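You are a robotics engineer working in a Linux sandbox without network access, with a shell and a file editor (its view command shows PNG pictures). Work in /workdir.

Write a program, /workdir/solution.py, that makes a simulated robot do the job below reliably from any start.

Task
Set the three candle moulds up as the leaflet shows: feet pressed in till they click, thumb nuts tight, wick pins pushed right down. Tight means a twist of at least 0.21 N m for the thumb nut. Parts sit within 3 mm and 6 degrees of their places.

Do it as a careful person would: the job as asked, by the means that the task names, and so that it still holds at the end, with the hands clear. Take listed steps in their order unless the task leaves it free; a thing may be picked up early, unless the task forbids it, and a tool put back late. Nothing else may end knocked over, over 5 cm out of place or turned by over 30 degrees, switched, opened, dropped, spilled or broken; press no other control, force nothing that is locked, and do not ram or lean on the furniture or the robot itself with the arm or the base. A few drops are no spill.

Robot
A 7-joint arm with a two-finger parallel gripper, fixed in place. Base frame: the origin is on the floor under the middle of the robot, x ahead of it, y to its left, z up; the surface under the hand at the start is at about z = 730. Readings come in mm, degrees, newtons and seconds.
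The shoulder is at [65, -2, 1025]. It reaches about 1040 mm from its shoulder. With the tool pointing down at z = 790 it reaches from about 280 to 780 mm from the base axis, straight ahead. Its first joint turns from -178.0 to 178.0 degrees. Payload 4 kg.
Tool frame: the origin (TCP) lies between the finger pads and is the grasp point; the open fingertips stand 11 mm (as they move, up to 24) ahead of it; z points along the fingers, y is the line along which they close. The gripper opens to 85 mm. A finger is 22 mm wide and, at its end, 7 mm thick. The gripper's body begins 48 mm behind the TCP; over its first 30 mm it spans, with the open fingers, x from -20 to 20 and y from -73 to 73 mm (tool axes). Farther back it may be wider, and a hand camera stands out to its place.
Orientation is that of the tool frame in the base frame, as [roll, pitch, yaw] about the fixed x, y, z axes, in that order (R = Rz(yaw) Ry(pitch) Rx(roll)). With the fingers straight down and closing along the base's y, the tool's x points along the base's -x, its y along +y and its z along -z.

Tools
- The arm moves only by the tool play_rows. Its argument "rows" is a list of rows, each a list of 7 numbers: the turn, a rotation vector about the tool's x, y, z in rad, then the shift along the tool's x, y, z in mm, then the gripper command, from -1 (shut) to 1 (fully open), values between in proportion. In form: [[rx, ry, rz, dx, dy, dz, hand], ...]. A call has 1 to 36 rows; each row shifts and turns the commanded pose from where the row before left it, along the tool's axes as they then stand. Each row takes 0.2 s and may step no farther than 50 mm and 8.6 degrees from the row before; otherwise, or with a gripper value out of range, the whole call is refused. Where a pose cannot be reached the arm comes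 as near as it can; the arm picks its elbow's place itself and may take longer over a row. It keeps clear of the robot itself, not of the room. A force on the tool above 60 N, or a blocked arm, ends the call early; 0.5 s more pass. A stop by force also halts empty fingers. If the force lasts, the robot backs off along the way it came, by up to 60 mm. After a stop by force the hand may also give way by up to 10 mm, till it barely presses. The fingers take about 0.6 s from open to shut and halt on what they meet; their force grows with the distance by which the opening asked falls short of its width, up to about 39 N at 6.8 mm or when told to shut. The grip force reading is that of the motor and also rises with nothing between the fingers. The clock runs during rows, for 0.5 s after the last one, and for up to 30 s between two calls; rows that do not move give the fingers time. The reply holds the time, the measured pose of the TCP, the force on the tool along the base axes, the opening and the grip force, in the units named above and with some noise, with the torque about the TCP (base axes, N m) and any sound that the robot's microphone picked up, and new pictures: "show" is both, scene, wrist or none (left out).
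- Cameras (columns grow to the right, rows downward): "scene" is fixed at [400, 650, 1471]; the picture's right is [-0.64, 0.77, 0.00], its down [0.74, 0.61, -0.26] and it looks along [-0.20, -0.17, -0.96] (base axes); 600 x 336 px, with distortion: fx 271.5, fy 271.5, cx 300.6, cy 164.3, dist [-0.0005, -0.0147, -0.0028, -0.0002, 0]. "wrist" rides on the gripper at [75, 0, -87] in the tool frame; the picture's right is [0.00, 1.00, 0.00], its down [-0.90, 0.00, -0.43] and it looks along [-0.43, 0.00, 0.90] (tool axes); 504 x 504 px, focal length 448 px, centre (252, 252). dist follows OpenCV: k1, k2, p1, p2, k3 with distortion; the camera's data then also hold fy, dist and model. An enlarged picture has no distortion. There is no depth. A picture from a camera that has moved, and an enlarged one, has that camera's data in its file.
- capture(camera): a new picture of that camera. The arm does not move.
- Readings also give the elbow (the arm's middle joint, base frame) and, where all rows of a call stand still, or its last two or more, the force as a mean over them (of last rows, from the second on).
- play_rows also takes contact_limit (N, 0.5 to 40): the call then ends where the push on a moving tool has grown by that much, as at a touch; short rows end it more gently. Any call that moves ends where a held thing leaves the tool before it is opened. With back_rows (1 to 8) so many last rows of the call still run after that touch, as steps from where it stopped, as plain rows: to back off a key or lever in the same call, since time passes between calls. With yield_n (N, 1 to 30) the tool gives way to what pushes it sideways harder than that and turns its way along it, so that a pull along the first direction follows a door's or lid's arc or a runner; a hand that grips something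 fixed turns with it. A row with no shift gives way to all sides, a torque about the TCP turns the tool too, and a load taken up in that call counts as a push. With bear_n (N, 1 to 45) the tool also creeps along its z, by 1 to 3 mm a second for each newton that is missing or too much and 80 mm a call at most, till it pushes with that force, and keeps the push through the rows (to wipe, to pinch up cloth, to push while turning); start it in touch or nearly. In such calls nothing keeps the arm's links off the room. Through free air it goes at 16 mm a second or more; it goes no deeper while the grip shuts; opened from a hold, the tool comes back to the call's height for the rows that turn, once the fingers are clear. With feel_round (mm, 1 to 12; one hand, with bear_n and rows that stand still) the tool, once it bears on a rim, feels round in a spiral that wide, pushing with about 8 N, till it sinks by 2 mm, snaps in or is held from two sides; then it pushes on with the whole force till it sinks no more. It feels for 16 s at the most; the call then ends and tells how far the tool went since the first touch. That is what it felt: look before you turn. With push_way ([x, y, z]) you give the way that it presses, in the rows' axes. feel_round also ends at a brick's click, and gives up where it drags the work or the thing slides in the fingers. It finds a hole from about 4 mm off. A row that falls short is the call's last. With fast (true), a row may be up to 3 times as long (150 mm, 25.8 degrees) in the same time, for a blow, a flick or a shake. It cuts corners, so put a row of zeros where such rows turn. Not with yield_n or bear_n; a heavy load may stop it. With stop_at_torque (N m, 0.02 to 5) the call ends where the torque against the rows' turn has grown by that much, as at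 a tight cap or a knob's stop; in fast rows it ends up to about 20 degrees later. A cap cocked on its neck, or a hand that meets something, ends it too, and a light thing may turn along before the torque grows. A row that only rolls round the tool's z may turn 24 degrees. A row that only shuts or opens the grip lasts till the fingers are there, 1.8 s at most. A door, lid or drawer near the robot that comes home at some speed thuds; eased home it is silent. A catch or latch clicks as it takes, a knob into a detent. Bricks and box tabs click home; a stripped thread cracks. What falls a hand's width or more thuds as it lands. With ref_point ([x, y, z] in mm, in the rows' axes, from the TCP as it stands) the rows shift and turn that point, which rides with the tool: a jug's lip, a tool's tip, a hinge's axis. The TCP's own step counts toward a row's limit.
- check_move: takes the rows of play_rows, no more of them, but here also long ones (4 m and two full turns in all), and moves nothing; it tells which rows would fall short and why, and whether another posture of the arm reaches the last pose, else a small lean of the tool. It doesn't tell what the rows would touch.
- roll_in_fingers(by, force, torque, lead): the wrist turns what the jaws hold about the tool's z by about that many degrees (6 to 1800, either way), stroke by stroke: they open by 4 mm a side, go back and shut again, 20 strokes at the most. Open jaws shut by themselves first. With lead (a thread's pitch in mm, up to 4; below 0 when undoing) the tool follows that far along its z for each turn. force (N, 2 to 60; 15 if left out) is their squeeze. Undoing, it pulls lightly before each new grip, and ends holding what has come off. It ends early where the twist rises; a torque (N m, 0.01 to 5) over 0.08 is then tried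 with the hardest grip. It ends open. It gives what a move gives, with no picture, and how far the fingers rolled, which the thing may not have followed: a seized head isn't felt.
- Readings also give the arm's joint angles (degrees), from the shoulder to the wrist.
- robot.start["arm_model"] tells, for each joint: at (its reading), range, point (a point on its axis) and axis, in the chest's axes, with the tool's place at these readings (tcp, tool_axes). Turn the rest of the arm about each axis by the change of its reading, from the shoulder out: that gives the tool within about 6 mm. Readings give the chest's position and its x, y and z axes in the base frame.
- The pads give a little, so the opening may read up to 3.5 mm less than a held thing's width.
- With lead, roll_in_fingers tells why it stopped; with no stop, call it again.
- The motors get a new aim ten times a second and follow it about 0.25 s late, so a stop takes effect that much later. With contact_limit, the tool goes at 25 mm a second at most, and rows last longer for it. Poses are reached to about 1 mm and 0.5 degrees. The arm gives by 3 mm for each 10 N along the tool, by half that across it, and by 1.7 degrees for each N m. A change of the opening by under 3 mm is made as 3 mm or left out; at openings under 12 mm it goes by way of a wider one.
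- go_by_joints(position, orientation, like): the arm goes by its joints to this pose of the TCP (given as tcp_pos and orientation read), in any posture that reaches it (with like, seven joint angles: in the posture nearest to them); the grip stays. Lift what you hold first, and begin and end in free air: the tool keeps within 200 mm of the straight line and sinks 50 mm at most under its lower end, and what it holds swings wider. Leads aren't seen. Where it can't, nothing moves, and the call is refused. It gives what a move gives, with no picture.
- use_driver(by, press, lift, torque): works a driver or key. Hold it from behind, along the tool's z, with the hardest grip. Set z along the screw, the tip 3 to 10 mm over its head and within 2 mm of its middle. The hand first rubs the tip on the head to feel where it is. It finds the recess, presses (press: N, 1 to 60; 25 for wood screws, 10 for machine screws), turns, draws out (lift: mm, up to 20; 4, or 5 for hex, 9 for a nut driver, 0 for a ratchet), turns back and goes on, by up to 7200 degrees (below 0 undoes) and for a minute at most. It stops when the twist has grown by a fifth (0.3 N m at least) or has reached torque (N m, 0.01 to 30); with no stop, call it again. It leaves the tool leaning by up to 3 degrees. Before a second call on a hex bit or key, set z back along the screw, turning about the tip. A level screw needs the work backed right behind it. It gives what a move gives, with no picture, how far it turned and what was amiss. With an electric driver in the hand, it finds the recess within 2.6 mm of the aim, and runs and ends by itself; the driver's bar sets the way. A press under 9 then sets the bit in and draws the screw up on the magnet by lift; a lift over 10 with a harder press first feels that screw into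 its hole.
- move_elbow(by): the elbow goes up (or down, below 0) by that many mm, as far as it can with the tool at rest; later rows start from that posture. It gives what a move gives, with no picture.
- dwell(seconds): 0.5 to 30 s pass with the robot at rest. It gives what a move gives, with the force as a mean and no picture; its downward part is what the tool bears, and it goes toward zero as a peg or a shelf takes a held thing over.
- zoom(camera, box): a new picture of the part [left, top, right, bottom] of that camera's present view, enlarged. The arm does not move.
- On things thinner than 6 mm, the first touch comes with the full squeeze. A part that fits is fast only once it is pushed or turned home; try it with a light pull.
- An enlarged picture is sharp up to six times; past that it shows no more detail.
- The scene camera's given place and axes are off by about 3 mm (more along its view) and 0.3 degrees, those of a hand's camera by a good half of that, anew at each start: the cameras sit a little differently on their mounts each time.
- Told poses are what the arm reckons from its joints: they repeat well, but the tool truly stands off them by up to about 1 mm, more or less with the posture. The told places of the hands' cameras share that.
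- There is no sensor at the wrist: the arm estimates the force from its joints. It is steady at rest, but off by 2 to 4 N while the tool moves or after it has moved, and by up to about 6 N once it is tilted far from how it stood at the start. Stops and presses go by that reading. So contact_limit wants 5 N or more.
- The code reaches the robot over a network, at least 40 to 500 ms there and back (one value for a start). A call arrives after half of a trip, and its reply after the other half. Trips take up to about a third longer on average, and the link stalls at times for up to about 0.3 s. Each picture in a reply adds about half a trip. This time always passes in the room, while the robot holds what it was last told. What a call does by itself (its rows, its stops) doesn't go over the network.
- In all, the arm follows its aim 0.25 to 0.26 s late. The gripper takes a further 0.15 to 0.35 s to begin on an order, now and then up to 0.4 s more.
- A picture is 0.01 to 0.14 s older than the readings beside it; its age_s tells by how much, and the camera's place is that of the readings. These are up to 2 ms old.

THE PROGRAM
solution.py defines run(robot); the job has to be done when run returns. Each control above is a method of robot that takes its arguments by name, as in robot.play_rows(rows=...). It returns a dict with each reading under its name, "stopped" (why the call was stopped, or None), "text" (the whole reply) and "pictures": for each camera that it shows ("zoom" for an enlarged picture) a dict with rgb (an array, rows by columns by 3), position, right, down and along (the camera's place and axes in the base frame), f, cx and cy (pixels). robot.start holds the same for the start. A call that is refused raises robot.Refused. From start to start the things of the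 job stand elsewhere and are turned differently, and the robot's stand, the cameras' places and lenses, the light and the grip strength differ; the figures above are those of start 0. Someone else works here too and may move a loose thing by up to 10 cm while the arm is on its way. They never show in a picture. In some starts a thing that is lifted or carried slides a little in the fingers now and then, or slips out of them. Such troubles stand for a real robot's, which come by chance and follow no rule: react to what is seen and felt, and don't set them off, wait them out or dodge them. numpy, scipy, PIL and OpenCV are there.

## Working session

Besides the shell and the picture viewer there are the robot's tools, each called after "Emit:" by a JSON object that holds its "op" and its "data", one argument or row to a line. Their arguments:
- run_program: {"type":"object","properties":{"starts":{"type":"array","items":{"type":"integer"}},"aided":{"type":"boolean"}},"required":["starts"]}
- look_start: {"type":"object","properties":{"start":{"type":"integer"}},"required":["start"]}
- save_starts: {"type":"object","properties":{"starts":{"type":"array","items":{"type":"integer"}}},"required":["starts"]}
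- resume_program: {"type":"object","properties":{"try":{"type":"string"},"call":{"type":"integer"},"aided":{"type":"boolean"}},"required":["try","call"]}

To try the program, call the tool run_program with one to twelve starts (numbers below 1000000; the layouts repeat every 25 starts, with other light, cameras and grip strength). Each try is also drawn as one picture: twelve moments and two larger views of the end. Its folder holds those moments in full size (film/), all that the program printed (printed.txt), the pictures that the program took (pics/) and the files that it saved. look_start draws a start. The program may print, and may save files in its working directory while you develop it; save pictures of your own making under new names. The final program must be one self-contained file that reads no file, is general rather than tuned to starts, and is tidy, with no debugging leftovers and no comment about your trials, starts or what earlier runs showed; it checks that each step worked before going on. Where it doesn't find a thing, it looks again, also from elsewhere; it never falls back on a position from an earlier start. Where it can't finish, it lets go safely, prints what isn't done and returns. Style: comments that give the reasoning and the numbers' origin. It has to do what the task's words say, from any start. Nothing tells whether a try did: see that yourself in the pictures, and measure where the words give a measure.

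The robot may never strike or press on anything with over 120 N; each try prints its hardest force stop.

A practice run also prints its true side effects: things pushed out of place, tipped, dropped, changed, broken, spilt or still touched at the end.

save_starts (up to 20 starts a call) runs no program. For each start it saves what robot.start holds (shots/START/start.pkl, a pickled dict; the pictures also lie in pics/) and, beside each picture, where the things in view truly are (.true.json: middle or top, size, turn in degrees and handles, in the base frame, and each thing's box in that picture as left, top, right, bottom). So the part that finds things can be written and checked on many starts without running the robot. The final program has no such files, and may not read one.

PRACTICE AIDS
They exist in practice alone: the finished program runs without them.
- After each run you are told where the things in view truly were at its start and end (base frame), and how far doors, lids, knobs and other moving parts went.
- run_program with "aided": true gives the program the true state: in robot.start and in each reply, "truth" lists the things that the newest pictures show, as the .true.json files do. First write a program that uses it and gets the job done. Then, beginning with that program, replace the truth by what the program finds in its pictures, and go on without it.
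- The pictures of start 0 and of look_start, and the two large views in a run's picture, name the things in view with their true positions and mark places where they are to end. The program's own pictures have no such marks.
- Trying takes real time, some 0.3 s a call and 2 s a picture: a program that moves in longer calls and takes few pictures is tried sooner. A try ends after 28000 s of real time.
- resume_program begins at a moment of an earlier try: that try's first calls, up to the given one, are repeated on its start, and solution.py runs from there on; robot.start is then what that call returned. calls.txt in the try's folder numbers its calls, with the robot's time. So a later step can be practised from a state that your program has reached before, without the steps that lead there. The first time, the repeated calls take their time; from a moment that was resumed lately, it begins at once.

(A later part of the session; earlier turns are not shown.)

```bash
cd /workdir && sed -n 40,110p src/d_scene.py
```

```text
        self.kind = name.split()[-1]
        self.tint = tint and np.array(tint)
        self.holds, self.lean = holds, lean
        self.place, self.entry, self.rest = pose(place), entry, rest
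        self.hold = holds[0][0] * UP
        self.box = np.c_[shape.low, shape.high][None]
        self.turns = [pose(axes=turn(2, angle)) for angle in np.arange(0, 360, 360 / min(sides, 16))]
        self.ends = [np.eye(4)]     # a tube and the bridge are the same upside down
        if self.kind in ("tube", "bridge"):
            self.ends.append(turned(np.eye(4), turn(0, 180), shape.middle))
        self.T = None
        self.placed = self.done = False
        self.fast = False           # clicked in or on its thread: a pull would drag the plate along
        self.failed = []            # tool poses from which taking it has gone wrong
        self.moves = 0              # how often it has been set down for a better grip
        self.gap, self.firm = THREAD_RUN, 0     # a nut's way to go, and how often it felt tight

    def like(self, T, other):
        """The pose that looks the same as T and is turned least from the other one."""
        T = min((T @ end @ spin for end in self.ends for spin in self.turns),
                key=lambda A: turn_between(A, other))
        if self.sides == ROUND:
            T = pose(T[:3, 3], swing(other[:3, 2], T[:3, 2]) @ other[:3, :3])
        return T

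    @cached_property
    def grasps(self):
        """All ways to bring the pads onto two opposite sides.

        Weak grasps are shallow, near a pad's edge, near the end of a side, or across corners. They
        are for parts that lie badly, and only serve to stand them up; but a pin can't stand, and
        needs little grip.
        """
        sides = [(0, self.width, 0)]
        if self.sides == 6:
            sides.append((30, self.width / np.cos(np.radians(30)), 0))
        if self.sides <= 4:
            sides += [(0, self.width, way * self.shape.high[0] * 0.6) for way in (-1, 1)]
        grasps = []
        for (angle, width, along), pitch, (rank, (height, bite)), aside in itertools.product(
                sides, np.arange(-180, 180, 7.5), enumerate(self.holds), (0, -6, 6, -9, 9)):
            weak = (width != self.width) + (along != 0) + (bite < 4) + (aside / 6) ** 2
            shallow = rank * (0.5 if self.kind == "tube" else 4)    # a tube has length to spare
            direct = abs(pitch) <= self.lean and (not weak or self.kind == "pin")
            R = turn(2, angle) @ DOWN @ turn(1, pitch)
            T = pose([along, 0, height] + R @ [aside, 0, bite - fingertip(width)], R)
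            grasps += [Grasp(spin @ T, width, pitch, shallow + 2 * weak, direct,
                             (angle, pitch, rank, aside, along)) for spin in self.turns]
        return grasps


def rested(part, R):
    """The part turned by R and touching the level z = 0, with the place to hold it over the origin."""
    return pose([*-(R @ part.hold)[:2], -(part.shape.cloud @ R[2]).min()], R)


def make_parts():
    """The parts in the leaflet's order."""
    red, blue, green = (0.9, -0.15), (-0.45, 0.45), (-0.55, -0.5)
    # Fingers that hold a foot deep can't follow it into its seat: it drops the last few mm.
    feet = [Part(f"{name} foot", foot_shape(sides, r), sides, 2 * r, tint,
                 [(11, 7), (12, 6), (14, 5), (16, 4.5)], 16, (x, 0, PLATE_THICK), SEAT_HIGH, 5.0)
            for (name, (sides, r, x)), tint in zip(MOULDS.items(), (red, blue, green))]
    tubes = [Part(f"{name} tube", tube_shape(sides, r), sides, 2 * r - 6, None,
                  [(60, 10), (68, 10), (48, 10)], 16, (x, 0, PLATE_THICK + FLANGE_HIGH),
                  FOOT_HIGH - FLANGE_HIGH)
             for name, (sides, r, x) in MOULDS.items()]
    bridge = Part("bridge", BRIDGE, 2, 24, (0.12, -0.2), [(8, 5), (10, 3), (11, 2)], 8,
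                  (0, 0, BRIDGE_Z), POST_TOP - BRIDGE_Z)
    top = BRIDGE_Z + BRIDGE_THICK
    # A nut slides down its post till the thread takes it.
```

```bash
cd /workdir && cat src/e_search.py
```

```text
# ------------------------------------------------------------------------------------------------
# Finding things whose place isn't known
# ------------------------------------------------------------------------------------------------

def sweep(shape, T, views, shifts):
    """How well the edges' directions agree with the shape at T, for each of many shifts of it."""
    total, count = np.zeros(len(shifts)), np.zeros(len(shifts))
    for view in views:
        i, _, normals = outline(shape, T, view, clip=False)
        some = np.linspace(0, len(i) - 1, min(80, len(i))).astype(int)
        R, (nx, ny) = view.camera[:3, :3], normals[some].T.astype(np.float32)
        q = (((apply(T, shape.points[i[some]]) - view.eye) @ R).astype(np.float32)
             + (shifts @ R).astype(np.float32)[:, None])
        at = q[..., :2] * (view.f / np.maximum(q[..., 2:], 1)) + view.centre.astype(np.float32)
        field = sample(view.directions(apply(T, shape.middle)), at)
        total += field[..., 0] @ (nx * nx - ny * ny) + field[..., 1] @ (2 * nx * ny)
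        count += sample(view.clear, at).mean(axis=1)
    # Half a view's worth of misses is added, so that a scrap at a picture's edge can't win.
    return total / 80 / (count + 0.5)


def matches(shape, poses, views, spots, most, apart, weight=lambda T, spots: 1):
    """The best poses of the shape, among these poses round the origin shifted to these spots.

    The outline depends on where a thing is seen from, so it is drawn anew for each 120 mm square.
    """
    if not len(spots):
        return []
    scores, which = np.zeros(len(spots)), np.zeros(len(spots), int)
    squares = np.unique((spots[:, :2] - spots[:, :2].min(axis=0)) // 120, axis=0,
                        return_inverse=True)[1].ravel()
    for square in np.unique(squares):
        i = np.flatnonzero(squares == square)
        middle = spots[i].mean(axis=0)
        seeing = [view for view in views if view.sees(spots[i]).any()]
        table = np.array([sweep(shape, shifted(T, middle), seeing, spots[i] - middle)
                          * weight(T, spots[i]) for T in poses])
        scores[i], which[i] = table.max(axis=0), table.argmax(axis=0)
    found = []
    while len(found) < most and scores.max() > 0:
        best = scores.argmax()
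        found.append(shifted(poses[which[best]], spots[best]))
        scores[np.linalg.norm(spots - spots[best], axis=1) < apart] = 0
    return found


NUDGES = np.array(list(itertools.product(np.arange(-3, 3.1, 1.5), repeat=3)))


def climb(shape, T, views, about, axes=(0, 1, 2)):
    """Shifts a rough pose, and turns it about these of its axes, while the edges agree better.

    A fit alone may take the inner edge of a thin rim for the outer one; this is too coarse for that.
    """
    best = 0
    for step in (7, 3.5):
        angle = np.degrees(step / shape.radius)
        spins = [EYE] + [turn(T[:3, axis], way * angle) for axis in axes for way in (-1, 1)]
        for _ in range(6):
            poses = [turned(T, R, apply(T, about)) for R in spins]
            table = np.array([sweep(shape, A, views, NUDGES) for A in poses])
            if table.max() < best + 0.005:
                break
            spin, nudge = np.unravel_index(table.argmax(), table.shape)
            best, T = table.max(), shifted(poses[spin], NUDGES[nudge])
    return T


def slid(T, views):
    """The bridge's long edges fit anywhere along it. This finds where its holes and ends do too.

    One near view shows no end and can't tell one hole from the next, 75 mm on.
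    """
    most = 105 if len(views) > 1 else 36
    return max((T @ pose([x, 0, 0]) for x in np.arange(-most, most + 1, 1.5)),
               key=lambda A: agreement(BRIDGE, A, views)[0])


WIDE, NARROW = (5, 4, 3, 3, 2, 2, 1.5, 1.5), (3, 2, 2, 1.5, 1, 1)    # a fit's reaches


def find_flat(shape, views, spots, yaws):
    """Looks for the plate or the board on these spots. Returns the best fit's merit, and its pose."""
    poses = [pose(axes=turn(2, yaw)) for yaw in yaws]
    found = [(0, None)]
    for T in matches(shape, poses, views, spots, 3, 20):
        for yaw in (0, 180):    # end for end they look nearly the same, so both ways are fitted
            A = climb(shape, T @ pose(axes=turn(2, yaw)), views, (0, 0, 0), axes=[2])
            A = fit(shape, A, views, (8, 8, 3, 0.01, 0.01, 15), WIDE)
            share, count = agreement(shape, A, views)
            found.append((share * min(count / 350, 1), levelled(A, T[2, 3])))
    return max(found, key=first)


def calibrate(survey, close, plate):
    """The error of the camera's mount, and the plate's pose.

    close holds four views of the plate with the hand turned by quarters. Each alone puts the plate
    off its place by the mount's error, which turns with the hand; so their mean is a good start.
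    """
    views, seeming = survey + close, []
    for view in views:
        view.camera = view.told
    for view in close:
        T, = matches(PLATE, [pose(axes=plate[:3, :3])], [view], grid(plate, 14, 2), 1, 20) or [plate]
        T = climb(PLATE, T, [view], (0, 0, 0), axes=[2])
        seeming.append(fit(PLATE, T, [view], (8, 8, 3, 0.01, 0.01, 5), WIDE))
    plate = levelled(np.mean(seeming, axis=0), BOARD_Z)
    mount = pose(np.mean([(plate - T)[:3, 3] @ view.told[:3, :3]
                          for T, view in zip(seeming, close)], axis=0))
    moved = np.r_[mount[:3, 3], 0, 0, 0]
    # The mount is off by about 2 mm and 0.2 degrees. The plate lies level, on the board.
    prior = np.diag(1 / np.r_[[2.0] * 3, [0.004] * 3, 9, 9, 0.1, 1e-4, 1e-4, 0.1] ** 2)
    for reach in (3, 2, 2, 1.5, 1, 0.7, 0.7):
        above = plate[2, 3] - BOARD_Z
        matrix, vector = prior.copy(), -prior @ np.r_[moved, 0, 0, above, 0, 0, 0]
        for view in views:
            view.camera = view.told @ mount
            rows, misses, weights, _ = edge_equations(PLATE, plate, view, reach, plate[:3, 3])
            spin = rows[:, 3:] + np.cross(plate[:3, 3] - view.eye, rows[:, :3])
            R = view.camera[:3, :3]
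            rows = np.c_[-rows[:, :3] @ R, -spin @ R, rows]
            matrix += rows.T @ (rows * weights[:, None])
            vector += rows.T @ (weights * misses)
        step = np.linalg.solve(matrix, vector)
        moved += step[:6]
        mount = mount @ pose(step[:3], cv2.Rodrigues(step[3:6])[0])
        plate = shifted(turned(plate, cv2.Rodrigues(step[9:])[0], plate[:3, 3]), step[6:9])
    return mount, plate


def lying(part, tilts, step):
    """Poses of a part that touch the level z = 0, with the place to hold it over the origin.

    From one to the next, no point of the part moves much farther than step.
    """
    shape, hold = part.shape, part.hold
    coarse = np.degrees(step / np.linalg.norm(shape.cloud - hold, axis=1).max())
    spin = np.degrees(step / np.linalg.norm(shape.cloud[:, :2], axis=1).max())
    for tilt in tilts:
        rolls = np.arange(0, 360 / part.sides, spin)
        yaws = np.arange(0, 360, coarse / max(np.sin(np.radians(tilt)), 1e-3))
        if part.kind == "bridge":
            yaws, rolls = np.arange(0, 360 if tilt else 180, spin), [0]
        elif tilt == 90:    # on its side it lies on a face, and a tube has two like ends
            yaws, rolls = yaws[yaws < (180 if part.kind == "tube" else 360)], [0]
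        for yaw, roll in itertools.product(yaws, rolls):
            yield rested(part, turn(2, yaw) @ turn(0, tilt) @ turn(2, roll))


def colour_share(part, view, scene):
    """A picture of how far each pixel's surroundings have the part's colour."""
    tint = view.tint - scene.grey
    if part.tint is None:   # metal is as grey as the board, but lighter or darker in most places
        mask = (np.linalg.norm(tint, axis=2) < 0.3) & (abs(shade(view, scene) - 1) > 0.2)
        return cv2.GaussianBlur(mask.astype(np.float32), (0, 0), 12)
    along, across = tint @ unit(part.tint), tint @ unit(part.tint[::-1] * [1, -1])
    mask = (along > 0.6 * np.linalg.norm(part.tint)) & (abs(across) < 0.55 * along)
    if np.linalg.norm(part.tint) < 0.5:     # bright light washes a pale part out to white
        mask |= view.smooth.max(axis=2) > 245
    return cv2.GaussianBlur(mask.astype(np.float32), (0, 0), 3)


def usual_tint(views, points):
    return np.median(np.concatenate([pick_up(view.tint, view.project(points))[view.sees(points)]
                                     for view in views]), axis=0)


def shade(view, scene):
    """Where a pixel has the tint of the board or table behind it, its brightness against theirs."""
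    if view.shade is None:
        rows, columns = np.indices(view.clear.shape)
        rays = np.dstack([columns - view.centre[0], rows - view.centre[1],
                          np.full(rows.shape, view.f)]) @ view.camera[:3, :3].T
        hits = view.eye + rays * (BOARD_Z - view.eye[2]) / rays[..., 2:]
        outside = (abs(apply(inverse(scene.board), hits)[..., :2]) - BOARD_HALF).max(axis=2)
        light, view.shade = view.smooth.sum(axis=2), np.full(rows.shape, np.inf)
        for area, tint in ((outside < 6, scene.grey), (outside > -6, scene.table_tint)):
            alike = area & (np.linalg.norm(view.tint - tint, axis=2) < 0.17) & (view.clear > 0)
            if alike.any():
                view.shade[alike] = light[alike] / np.median(light[alike])
    return view.shade


def stands_out(points, views, scene):
    """The share of these points that don't look like bare ground: over half for a real part."""
    shades = np.concatenate([pick_up(shade(view, scene), view.project(points[view.sees(points)]))
                             for view in views])
    return ((shades < 0.75) | (shades > 1.3)).sum() / max(len(shades), 1)


SURE, GOOD, LIKELY = 0.68, 0.6, 0.46    # merits of a fit


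def measure(part, T, views, scene):
    """Fits a loose part from the guess T. Returns the merit of the fit, and the pose.

    A right fit scores 0.6 to 0.95, or 0.5 for a lying tube, whose sides mirror the table. Straight
    edges of other things may score that much too, so the pose also has to make sense: it rests on
    something, is no other part's, and doesn't frame bare ground; and one that lies on another
    thing may owe its score to that. A slight tilt is hard to tell from none, so the part counts
    as upright unless that fits worse.
    """
    shape = part.shape
    views = [view for view in views if view.sees(apply(T, [part.hold]))[0]]
    if not views:
        return 0, T
    others = cKDTree(np.concatenate([apply(A, other.cloud) for other, A in scene.things(part)]))
    twins = [apply(other.T, shape.middle) for other in scene.of_kind(part.kind)
             if other is not part and other.T is not None]

    def merit(T):
        share, count = agreement(shape, T, views)
        if part.kind == "pin":      # its rod alone fits end for end as well
            hits, shown = agreement(PIN_HEAD, T, views)
            share = min(share, hits * shown / (shown + 10) + 0.3)
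        cloud = apply(T, shape.cloud)
        lowest = (cloud[:, 2] - scene.ground(cloud)).min()
        floating = min(abs(lowest), others.query(cloud, distance_upper_bound=30)[0].min())
        taken = any(np.linalg.norm(apply(T, shape.middle) - twin) < part.width / 2 for twin in twins)
        perched = cloud[:, 2].min() > BOARD_Z + 8 and T[2, 2] < 0.9
        return (share * count / (count + 20) - (max(floating, -lowest - SEAT_HIGH, 2.5) - 2.5) / 30
                - 0.2 * taken - 0.1 * perched - max(0.35 - stands_out(cloud, views, scene), 0))

    def stood(T):
        T = turned(T, swing(T[:3, 2], UP * np.sign(T[2, 2])), apply(T, part.hold))
        floors = np.r_[scene.ground(T[None, :3, 3]), scene.tops(T[None, :3, 3], part)]
        T[2, 3] = min(floors + shape.high[2] * (T[2, 2] < 0), key=lambda z: abs(z - T[2, 3]))
        doubt = (8, 8, 0.01, 0.7, 0.7, 0.01) if part.kind == "pin" else FLAT    # pins have play
        return fit(shape, T, views, doubt, NARROW)

    def head_room(T):
        head = apply(T, [part.hold])
        return head[0, 2] - scene.ground(head)[0] - part.width / 2

    near = fit(shape, T, views, (2, 2, 1, 3, 3, 5), NARROW)
    far = fit(shape, climb(shape, T, views, part.hold), views, reaches=NARROW)
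    near, far = (max((A @ end for end in part.ends), key=lambda A: A[2, 2]) for A in (near, far))
    # One view hardly tells a small part's tilt, so there the guess is given some credit.
    near, far = (merit(near), near), (merit(far), far)
    best = near if near[0] + 0.08 * (len(views) == 1) > far[0] else far
    level = [stood(A) for _, A in (near, far) if abs(A[2, 2]) > np.cos(np.radians(10))]
    if part.kind == "nut":      # from above, only its small collar tells which way up it is
        over = turned(T, T[:3, :3] @ DOWN @ T[:3, :3].T, apply(T, shape.middle))
        level += [stood(climb(shape, stood(A), views, part.hold, [2])) for A in (T, over)]
    if part.kind == "pin":      # so thin that its height is unsure; but a lying one's head is down
        level += [fit(shape, shifted(A, -head_room(A) * UP), views, (8, 8, 0.01, 3, 3, 15), NARROW,
                      about=part.hold) for _, A in (near, far) if abs(head_room(A)) < 4.5]
    share, T = max([(merit(A), A) for A in level], key=first, default=(-1, None))
    if part.kind == "bridge" and LIKELY < share < 0.82:     # its long edges alone score up to 0.8
        along = stood(slid(T, views))
        share, T = max((share, T), (merit(along), along), key=first)
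    return (max(share, best[0]), T) if share > min(best[0] - 0.12, SURE) else best


def find_part(part, views, scene, spots, guesses):
    """Looks for a part at these poses, then on these spots. Returns fits, the best first."""
    fits, leads = [measure(part, T, views, scene) for T in guesses], []
    if any(merit >= SURE for merit, _ in fits):
        return sorted(fits, key=first, reverse=True)
    spots = np.c_[spots[:, :2], scene.ground(spots)]
    taken = [apply(T, shape.cloud) for shape, T in scene.things(part) if shape is not HOLDER]
    free = cKDTree(np.concatenate(taken)[:, :2]).query(spots[:, :2])[0] > part.width / 3
    tops = np.c_[spots[:, :2], scene.tops(spots, part)]
    layers = spots[free], tops[~free | (tops[:, 2] > spots[:, 2])]  # on the ground, and on things
    shares = [colour_share(part, view, scene) for view in views]

    def colour(points):
        seen = np.array([view.sees(points) for view in views])
        found = [pick_up(share, view.project(points)) for share, view in zip(shares, views)]
        return (seen * found).sum(axis=0) / np.maximum(seen.sum(axis=0), 1)

    def filled(T, spots):
        """A tube's highlights pass for its edges; so its colour has to show all along it, too."""
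        if part.kind != "tube":
            return 1
        return np.mean([colour(spots + apply(T, height * UP)) for height in (10, 40, 70)], axis=0)

    def try_out(tilts, spots, most):
        poses = list(lying(part, tilts, 8))
        spots = spots[colour(spots + apply(poses[0], part.hold)) > 0.3]
        found = matches(part.shape, poses, views, spots, most, part.width * 0.8, filled)
        for rank, T in enumerate(found):
            leads.append((rank, apply(T, part.hold)))
            fits.append(measure(part, T, views, scene))
            if fits[-1][0] >= SURE:
                return True

    # Most parts stand upright or nearly so. Other ways to lie are tried only if none fits well.
    usual = [[0], [90]] if part.kind in ("tube", "pin") else [[0]]
    if not any(try_out(tilts, spots, 5) for spots in layers for tilts in usual):
        spots = np.concatenate(layers)
        for _, lead in sorted(leads, key=first)[:8]:
            near = spots[np.linalg.norm((spots - lead)[:, :2], axis=1) < 25]
            if any(try_out(tilts, near, 1) for tilts in ([17], [45], [90], [180])):
                break
    return sorted(fits, key=first, reverse=True)


def find_clutter(views, scene):
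    """Points round the space that other things may fill: all that no view has seen through.

    Views from above can't bound the height of wide things, so that is taken from what they are:
    cloths and tins stay under 65 mm, and the leaflet leans back from 15 mm behind the board.
    """
    u, v, h = np.meshgrid(*(np.arange(*span, 6.0) for span in ((-520, 560), (-170, 400), (6, 275))),
                          indexing="ij")
    filled = h < np.maximum(1.45 * (v - BOARD_HALF[1] - 15), 65)
    points = apply(scene.board, np.stack([u, v, h], axis=-1)[filled])
    empty = points[:, 2] < scene.ground(points, 4) + 4
    for view in views:
        # How far each pixel sees: to the ground, or to one of the known things. Shadows are ground
        # too, but white paper or cloth is not.
        bare = np.float32(9999) * (shade(view, scene) < 1.35)
        free = cv2.morphologyEx(bare, cv2.MORPH_OPEN, np.ones((5, 5)))
        for shape, T in sorted(scene.things(), key=lambda thing: apply(thing[1], thing[0].middle)[2]):
            for face in apply(T, shape.faces):
                corners = np.round(view.project(face)).astype(np.int32)
                depth = float(np.linalg.norm(face - view.eye, axis=1).max())
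                cv2.fillConvexPoly(free, corners, depth)
                cv2.polylines(free, [corners], True, depth, 5)
        free = cv2.dilate(free, np.ones((3, 3))) * view.clear
        empty |= np.linalg.norm(points - view.eye, axis=1) < pick_up(free, view.project(points))
    known = cKDTree(np.concatenate([apply(T, shape.cloud) for shape, T in scene.things()]))
    empty |= known.query(points, distance_upper_bound=12)[0] < 12
    filled[filled] = ~empty
    solid = ndimage.binary_opening(filled, np.ones((2, 2, 1)))
    shell = solid & ~ndimage.binary_erosion(solid, border_value=1)
    return apply(scene.board, np.stack([u, v, h], axis=-1)[shell])
```

```bash
cd /workdir && sed -n 1,330p src/f_job.py
```

```text
# ------------------------------------------------------------------------------------------------
# The job
# ------------------------------------------------------------------------------------------------

TIGHT = 0.3     # N m. The task asks for 0.21; the fingers slip on a nut at about 0.45
NUT_BITE = 6.5  # the fingertips stay this far above a nut's underside: on its rim, not its collar


class Job:
    def __init__(self, robot):
        self.arm, self.scene = Arm(robot), Scene()
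        self.held = self.in_hand = None     # the part in the fingers, and its pose in the tool
        self.origin = None                  # where that part lay
        self.tight = False
        self.surveys = itertools.count()

    # Moving and looking -------------------------------------------------------------------------

    def check(self):
        """Raises Trouble if the last move was stopped, or has lost the part."""
        if self.held and self.arm.width < self.held.width - 6:
            raise Trouble(f"the {self.held.name} slipped out")
        if self.arm.stopped:
            raise Trouble(self.arm.stopped)

    def travel(self, goal):
        """Goes to a pose by a free way. If the arm is in its own way, it is untangled first."""
        arm = self.arm
        load = self.held and (self.in_hand, self.held.box)
        for tangled in (arm.turned_over, True):
            if tangled:
                arm.untangle()
            arm.follow(Room(self.scene, self.held).route(arm.tool, arm.roll, goal, arm.width, load))
            if "robot's body" not in str(arm.stopped):
                self.check()
                if distance(arm.tool, goal) < 10 and turn_between(arm.tool, goal) < 5:
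                    return
        raise FellShort("the arm fell short")

    def look_down(self, point):
        with suppress(FellShort):   # a view from nearby will do
            self.travel(overview(point))
        return self.arm.look()

    def look_twice(self, point):
        """Two views from above, 170 mm apart, so that they tell heights as well."""
        aside = 85 * unit(np.cross(UP, point - SHOULDER))
        return [self.look_down(point + way * aside) for way in (-1, 1)]

    def behind_others(self, views, part):
        """The views, told what may hide this part in them."""
        for view in views:
            view.cover = np.r_[view.hand, self.scene.faces(part)]
        return views

    # Finding things -----------------------------------------------------------------------------

    def find_plate(self, leads):
        """Looks at these points in turn till the plate shows, then makes sure from right above."""
        scene = self.scene
        for point in leads:
            for needed, half in ((0.38, 230), (0.6, 40)):
                views = [self.look_down(point)]
                merit, plate = find_flat(scene.assembly, views, grid(pose([*point[:2], BOARD_Z]),
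                                                                    half, 6), range(0, 180, 4))
                if merit < needed:
                    break
                point = plate[:3, 3]
            else:
                return scene.move_plate(plate)
        raise Trouble("the base plate is not to be seen")

    def survey(self):
        """Views of the board and 130 mm round it, in which each spot shows at least twice.

        Every other survey goes the other way round, lest the arm's first joint wind up to its
        stop, and looks from other places.
        """
        again = next(self.surveys) % 2
        row = np.array([-300, -100, 110, 320]) + 45 * again
        path = [(x, -150 - 25 * again) for x in row] + [(x, 140 - 25 * again) for x in row[::-1]]
        return [self.look_down(apply(self.scene.plate, [x, y, 0])) for x, y in path[::1 - 2 * again]]

    def take_stock(self):
        """Finds the plate, the board, every part and the other things, and calibrates the camera."""
        arm, scene = self.arm, self.scene
        arm.shift(max(CLEAR_Z - arm.tool[2, 3], 0) * UP)
        ahead = heading(arm.tool[:3, 3] - SHOULDER)
        self.find_plate([SHOULDER + turn(2, angle) @ [570, 0, 0] for angle in
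                         sorted(range(-90, 70, 26), key=lambda angle: abs(angle - ahead))])
        views = self.survey()
        middle, close = scene.plate[:3, 3], []
        for twist in (135, 45, -45, -135):      # the fingertips pass 25 mm over the posts
            self.travel(pose(middle + (POST_TOP + 36) * UP,
                             turn(2, heading(middle - SHOULDER) + twist) @ DOWN))
            close.append(arm.look())
        # End for end, only the plate's outer seats differ. All these views together settle that.
        fits = []
        for yaw in (0, 180):
            mount, plate = calibrate(views, close, scene.plate @ pose(axes=turn(2, yaw)))
            fits.append((agreement(PLATE, plate, views + close)[0], mount, plate))
        share, arm.mount, plate = max(fits, key=first)
        if share < 0.7:     # it is nearly 0.9 when all is well
            raise Trouble("the views of the base plate don't agree")
        scene.plate = levelled(plate, BOARD_Z)
        for view in views:
            view.camera = view.told @ arm.mount

        yaw = heading(plate[:3, 0])
        merit, board = find_flat(BOARD, views, grid(levelled(plate, TABLE_Z), 110, 5),
                                 yaw + np.arange(-12, 12.1, 1))
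        if merit < 0.4:
            raise Trouble("the board is not to be seen")
        if board[:3, 1] @ (middle - SHOULDER) < 0:      # the holder is on the far side
            board = board @ pose(axes=turn(2, 180))
        scene.board, scene.holder = board, board @ pose(HOLDER_PLACE)
        points = grid(board, BOARD_HALF + 30, 10)
        scene.grey = usual_tint(views, points[scene.ground(points, -8) > TABLE_Z])
        scene.table_tint = usual_tint(views, points[scene.ground(points, 8) == TABLE_Z])
        self.find_parts(scene.parts, views)
        scene.clutter = find_clutter(views, scene)

    def find_parts(self, parts, views):
        """Finds these parts in a survey. The plain ones come first, and then can't mislead."""
        scene, unsure = self.scene, []
        spots = grid(scene.board @ pose([0, 40, 0]), BOARD_HALF + [160, 95], 4)
        for part in sorted(parts, key=lambda part: (part.tint is None, -part.sides)):
            fits = find_part(part, self.behind_others(views, part), scene, spots, scene.haunts(part))
            if fits and fits[0][0] >= SURE:
                part.T = fits[0][1]
            else:
                unsure.append((part, [apply(T, part.hold) for _, T in fits]))
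        for part, leads in unsure:
            others = cKDTree(scene.faces().mean(axis=1))
            leads = [point for i, point in enumerate(leads) if others.query(point)[0] > 22
                     and all(np.linalg.norm(point - earlier) > 50 for earlier in leads[:i])]
            self.find_near(part, leads[:6], 50)

    def find_near(self, part, points, half):
        """Looks closer round each of these points, till the part is found. Returns the merit."""
        best = LIKELY, None
        for point in points:
            views = self.behind_others(self.look_twice(point), part)
            best = max([best] + find_part(part, views, self.scene, grid(pose(point), half, 4),
                                          self.scene.haunts(part)), key=first)
            if best[0] >= SURE:
                break
        merit, part.T = best
        return merit

    def find_again(self, part, point):
        """A part has been moved, has slipped, or wasn't where it seemed to be."""
        if point is None or self.find_near(part, [point], 140) < GOOD:
            self.find_parts([part], self.survey())
        if part.T is None:
            raise Trouble(f"the {part.name} is not to be seen")

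    def measure_plate(self, views):
        """The plate is loose and creeps when it is touched, so it is measured before each use."""
        scene = self.scene
        share, plate = refit(scene.assembly, scene.plate, views,
                             lambda: [climb(scene.assembly, scene.plate, views, (0, 0, 0), [2])],
                             0.6, (3, 3, 0.5, 0.01, 0.01, 2))
        if share < 0.45:
            raise PlateMoved("the base plate has moved")
        # A slight error in the camera's height is kept in the pose, as it holds for the parts too.
        scene.move_plate(levelled(plate, np.clip(plate[2, 3], BOARD_Z - 1.5, BOARD_Z + 1.5)))

    def measure_held(self, views):
        """A part turns to the pads as they shut, and may slide between them on the way."""
        arm, part = self.arm, self.held
        expected = arm.tool @ self.in_hand
        along, closing = expected[:3, 2], arm.tool[:3, 1]
        aside = unit(np.cross(closing, along))
        axes = np.c_[aside, np.cross(along, aside), along]
        # One camera hardly tells how far off a thin pin is; but a pin only slides along itself.
        thin = part.kind == "pin"
        doubt = (0.5 if thin else 3, 0.5, 3, 1, 5, 0.01 if part.sides == ROUND else 3)

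        def others():
            slides = itertools.product([0] if thin else [0, -4, 4], [0], range(-12, 7, 3))
            yield from (shifted(expected, axes @ slide) for slide in slides)
            if not thin:
                yield climb(part.shape, expected, views, part.hold)
            if part.shape is BRIDGE:
                yield slid(expected, views)

        share, T = refit(part.shape, expected, views, others, 0.8, doubt, axes=axes, about=part.hold)
        if share < 0.4:
            raise Trouble(f"the {part.name} doesn't show in the fingers")
        self.in_hand = inverse(arm.tool) @ part.like(T, arm.tool @ self.in_hand)
        for view in views:
            view.cover = np.r_[view.hand, apply(T, part.shape.faces)]

    # Taking and setting down --------------------------------------------------------------------

    def choose(self, part):
        """A grasp for the part, and the poses to set it down in first, if that is better or needed."""
        room = Room(self.scene, part)
        rise = part.entry - part.rest + 20
        taking, setting, T, grasp = room.plan(part, self.scene.places(part), rise, True)
        cost, spots = taking + setting, None
        if cost > USUAL_COST[part.kind] + 5 + 10 * part.moves:
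            for tilt in TILTS[part.kind]:
                free = room.free_spots(part, tilt)
                staged = room.plan(part, free, 20, False)
                if staged[0] + USUAL_COST[part.kind] + 4 < cost and staged[1] < np.inf:
                    cost, T, grasp, spots = 0, *staged[2:], free
                if cost < np.inf:
                    break
        if cost == np.inf:
            raise Cornered(f"there is no room to take the {part.name}")
        part.T = T
        return grasp, spots

    def take(self, part):
        """Picks a part up. Returns the poses to stand it in, or None if it can go to its place."""
        arm, scene = self.arm, self.scene
        needed = 0.5
        for _ in range(5):
            grasp, spots = self.choose(part)
            part.failed.append(part.T @ grasp.T)
            arm.grip(grasp.width + PLAY)
            self.travel(backed(part.T @ grasp.T, GATE))
            merit, T = measure(part, part.T, self.behind_others([arm.look()], part), scene)
            if merit < needed:
                before = apply(part.T, part.hold)
                self.find_again(part, before)
                if np.linalg.norm(apply(part.T, part.hold) - before) < 3:
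                    needed = 0.3    # it is there, but shows badly from so near
                part.failed.pop()
                continue
            part.T = part.like(T, part.T)
            goal = part.T @ grasp.T
            if (distance(backed(goal, GATE), arm.tool) < 15
                    and Room(scene, part).cost(goal, grasp.width, LIFT) < np.inf):
                break
            part.failed.pop()
        else:
            raise Trouble(f"the {part.name} can't be made out")
        for by in (35, 22):
            arm.line(backed(goal, by))
        if not arm.line(goal, contact_limit=10):
            arm.shift((goal[:3, 3] - arm.tool[:3, 3]) * 0.7)
        elif distance(arm.tool, goal) < 3:      # the fingertips have met the board a little early
            arm.shift(2.5 * UP)
        self.check()
        arm.grip(0)
        if not -4.5 < arm.width - grasp.width < 3 and not -4.5 < arm.width - part.width < 3:
            raise Trouble(f"the fingers didn't get the {part.name}")
        self.held, self.in_hand, self.origin = part, inverse(grasp.T), part.T
        arm.sounds.clear()
        arm.shift(LIFT * UP, step=10)
        self.check()
        part.failed.pop()
        return spots

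    def hover(self, spots, rise):
        """Carries the held part to this height over the handiest of these poses, and returns that."""
        G = inverse(self.in_hand)
        room = Room(self.scene, self.held)
        spot = room.best_spot(G, max(self.arm.width, self.held.width), spots, rise - 12)[1]
        if spot is None:
            raise Trouble(f"there is no room to set the {self.held.name} down")
        self.travel(from_course(within_stretch(to_course(shifted(spot, rise * UP) @ G), LONGEST - 4)))
        return spot

    def let_go(self):
        arm, part = self.arm, self.held
        part.T, self.held = arm.tool @ self.in_hand, None
        arm.grip(max(arm.width, part.width) + PLAY)
        arm.retreat(GATE)

    def set_down(self, spots):
        """Sets the held part down in the handiest of these poses."""
        arm = self.arm
        spot = self.hover(spots, LIFT)
        self.measure_held([arm.look()])
        arm.line(shifted(spot, LIFT * UP) @ inverse(self.in_hand))
        arm.line(shifted(spot, 5 * UP) @ inverse(self.in_hand), contact_limit=12)
        self.check()
        arm.shift(-9 * UP, step=2, contact_limit=5)
        self.held.moves += 1
        self.let_go()

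    def put_aside(self):
        """Sets the held part on a free spot or back where it lay, if there is room for that."""
        part = self.held
        with suppress(Trouble):
            self.set_down(Room(self.scene, part).free_spots(part, TILTS[part.kind][0]) + [self.origin])

    def push_out(self, part):
        """Pushes a part that the fingers can't get round into the open."""
        arm = self.arm
        goal, way = Room(self.scene, part).plan_push(part)
        arm.grip(0)
        self.travel(backed(goal, GATE))
        for by in (35, 20, 10):
            arm.line(backed(goal, by))
        arm.line(backed(goal, -3), step=2, contact_limit=5)
        if distance(arm.tool, goal) < 5:
            arm.shift(way, step=10, contact_limit=10)
            part.T = shifted(part.T, (arm.tool - goal)[:3, 3] * [1, 1, 0])
            arm.shift(-4 * unit(way))
        arm.retreat(GATE)

    # Fitting parts ------------------------------------------------------------------------------

    def sight(self):
        """Measures the held part and its place in one picture, so that the camera's errors cancel.

        Returns the frame in which the place is given. A pin's hole is small, and is in the bridge,
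        which has play on the posts; so it is measured itself, in an enlarged picture as well.
        """
        arm, scene = self.arm, self.scene
        views = [arm.look()]
        if self.held.kind == "pin":
            views.append(arm.look(apply(arm.tool @ self.in_hand, -4 * UP)))
        self.measure_held(views)
        self.measure_plate(views[:1])
        if self.held.kind != "pin":
            return scene.plate
        bridge, = scene.of_kind("bridge")
        bridge.T = fit(BRIDGE, bridge.T, views, (1, 1, 0.3, 0.01, 0.01, 1))
        return bridge.like(bridge.T, scene.plate) @ inverse(bridge.place)

    def put_in(self, part):
        """Lowers the held part into its place, as far as it goes with a light push, and lets go."""
```

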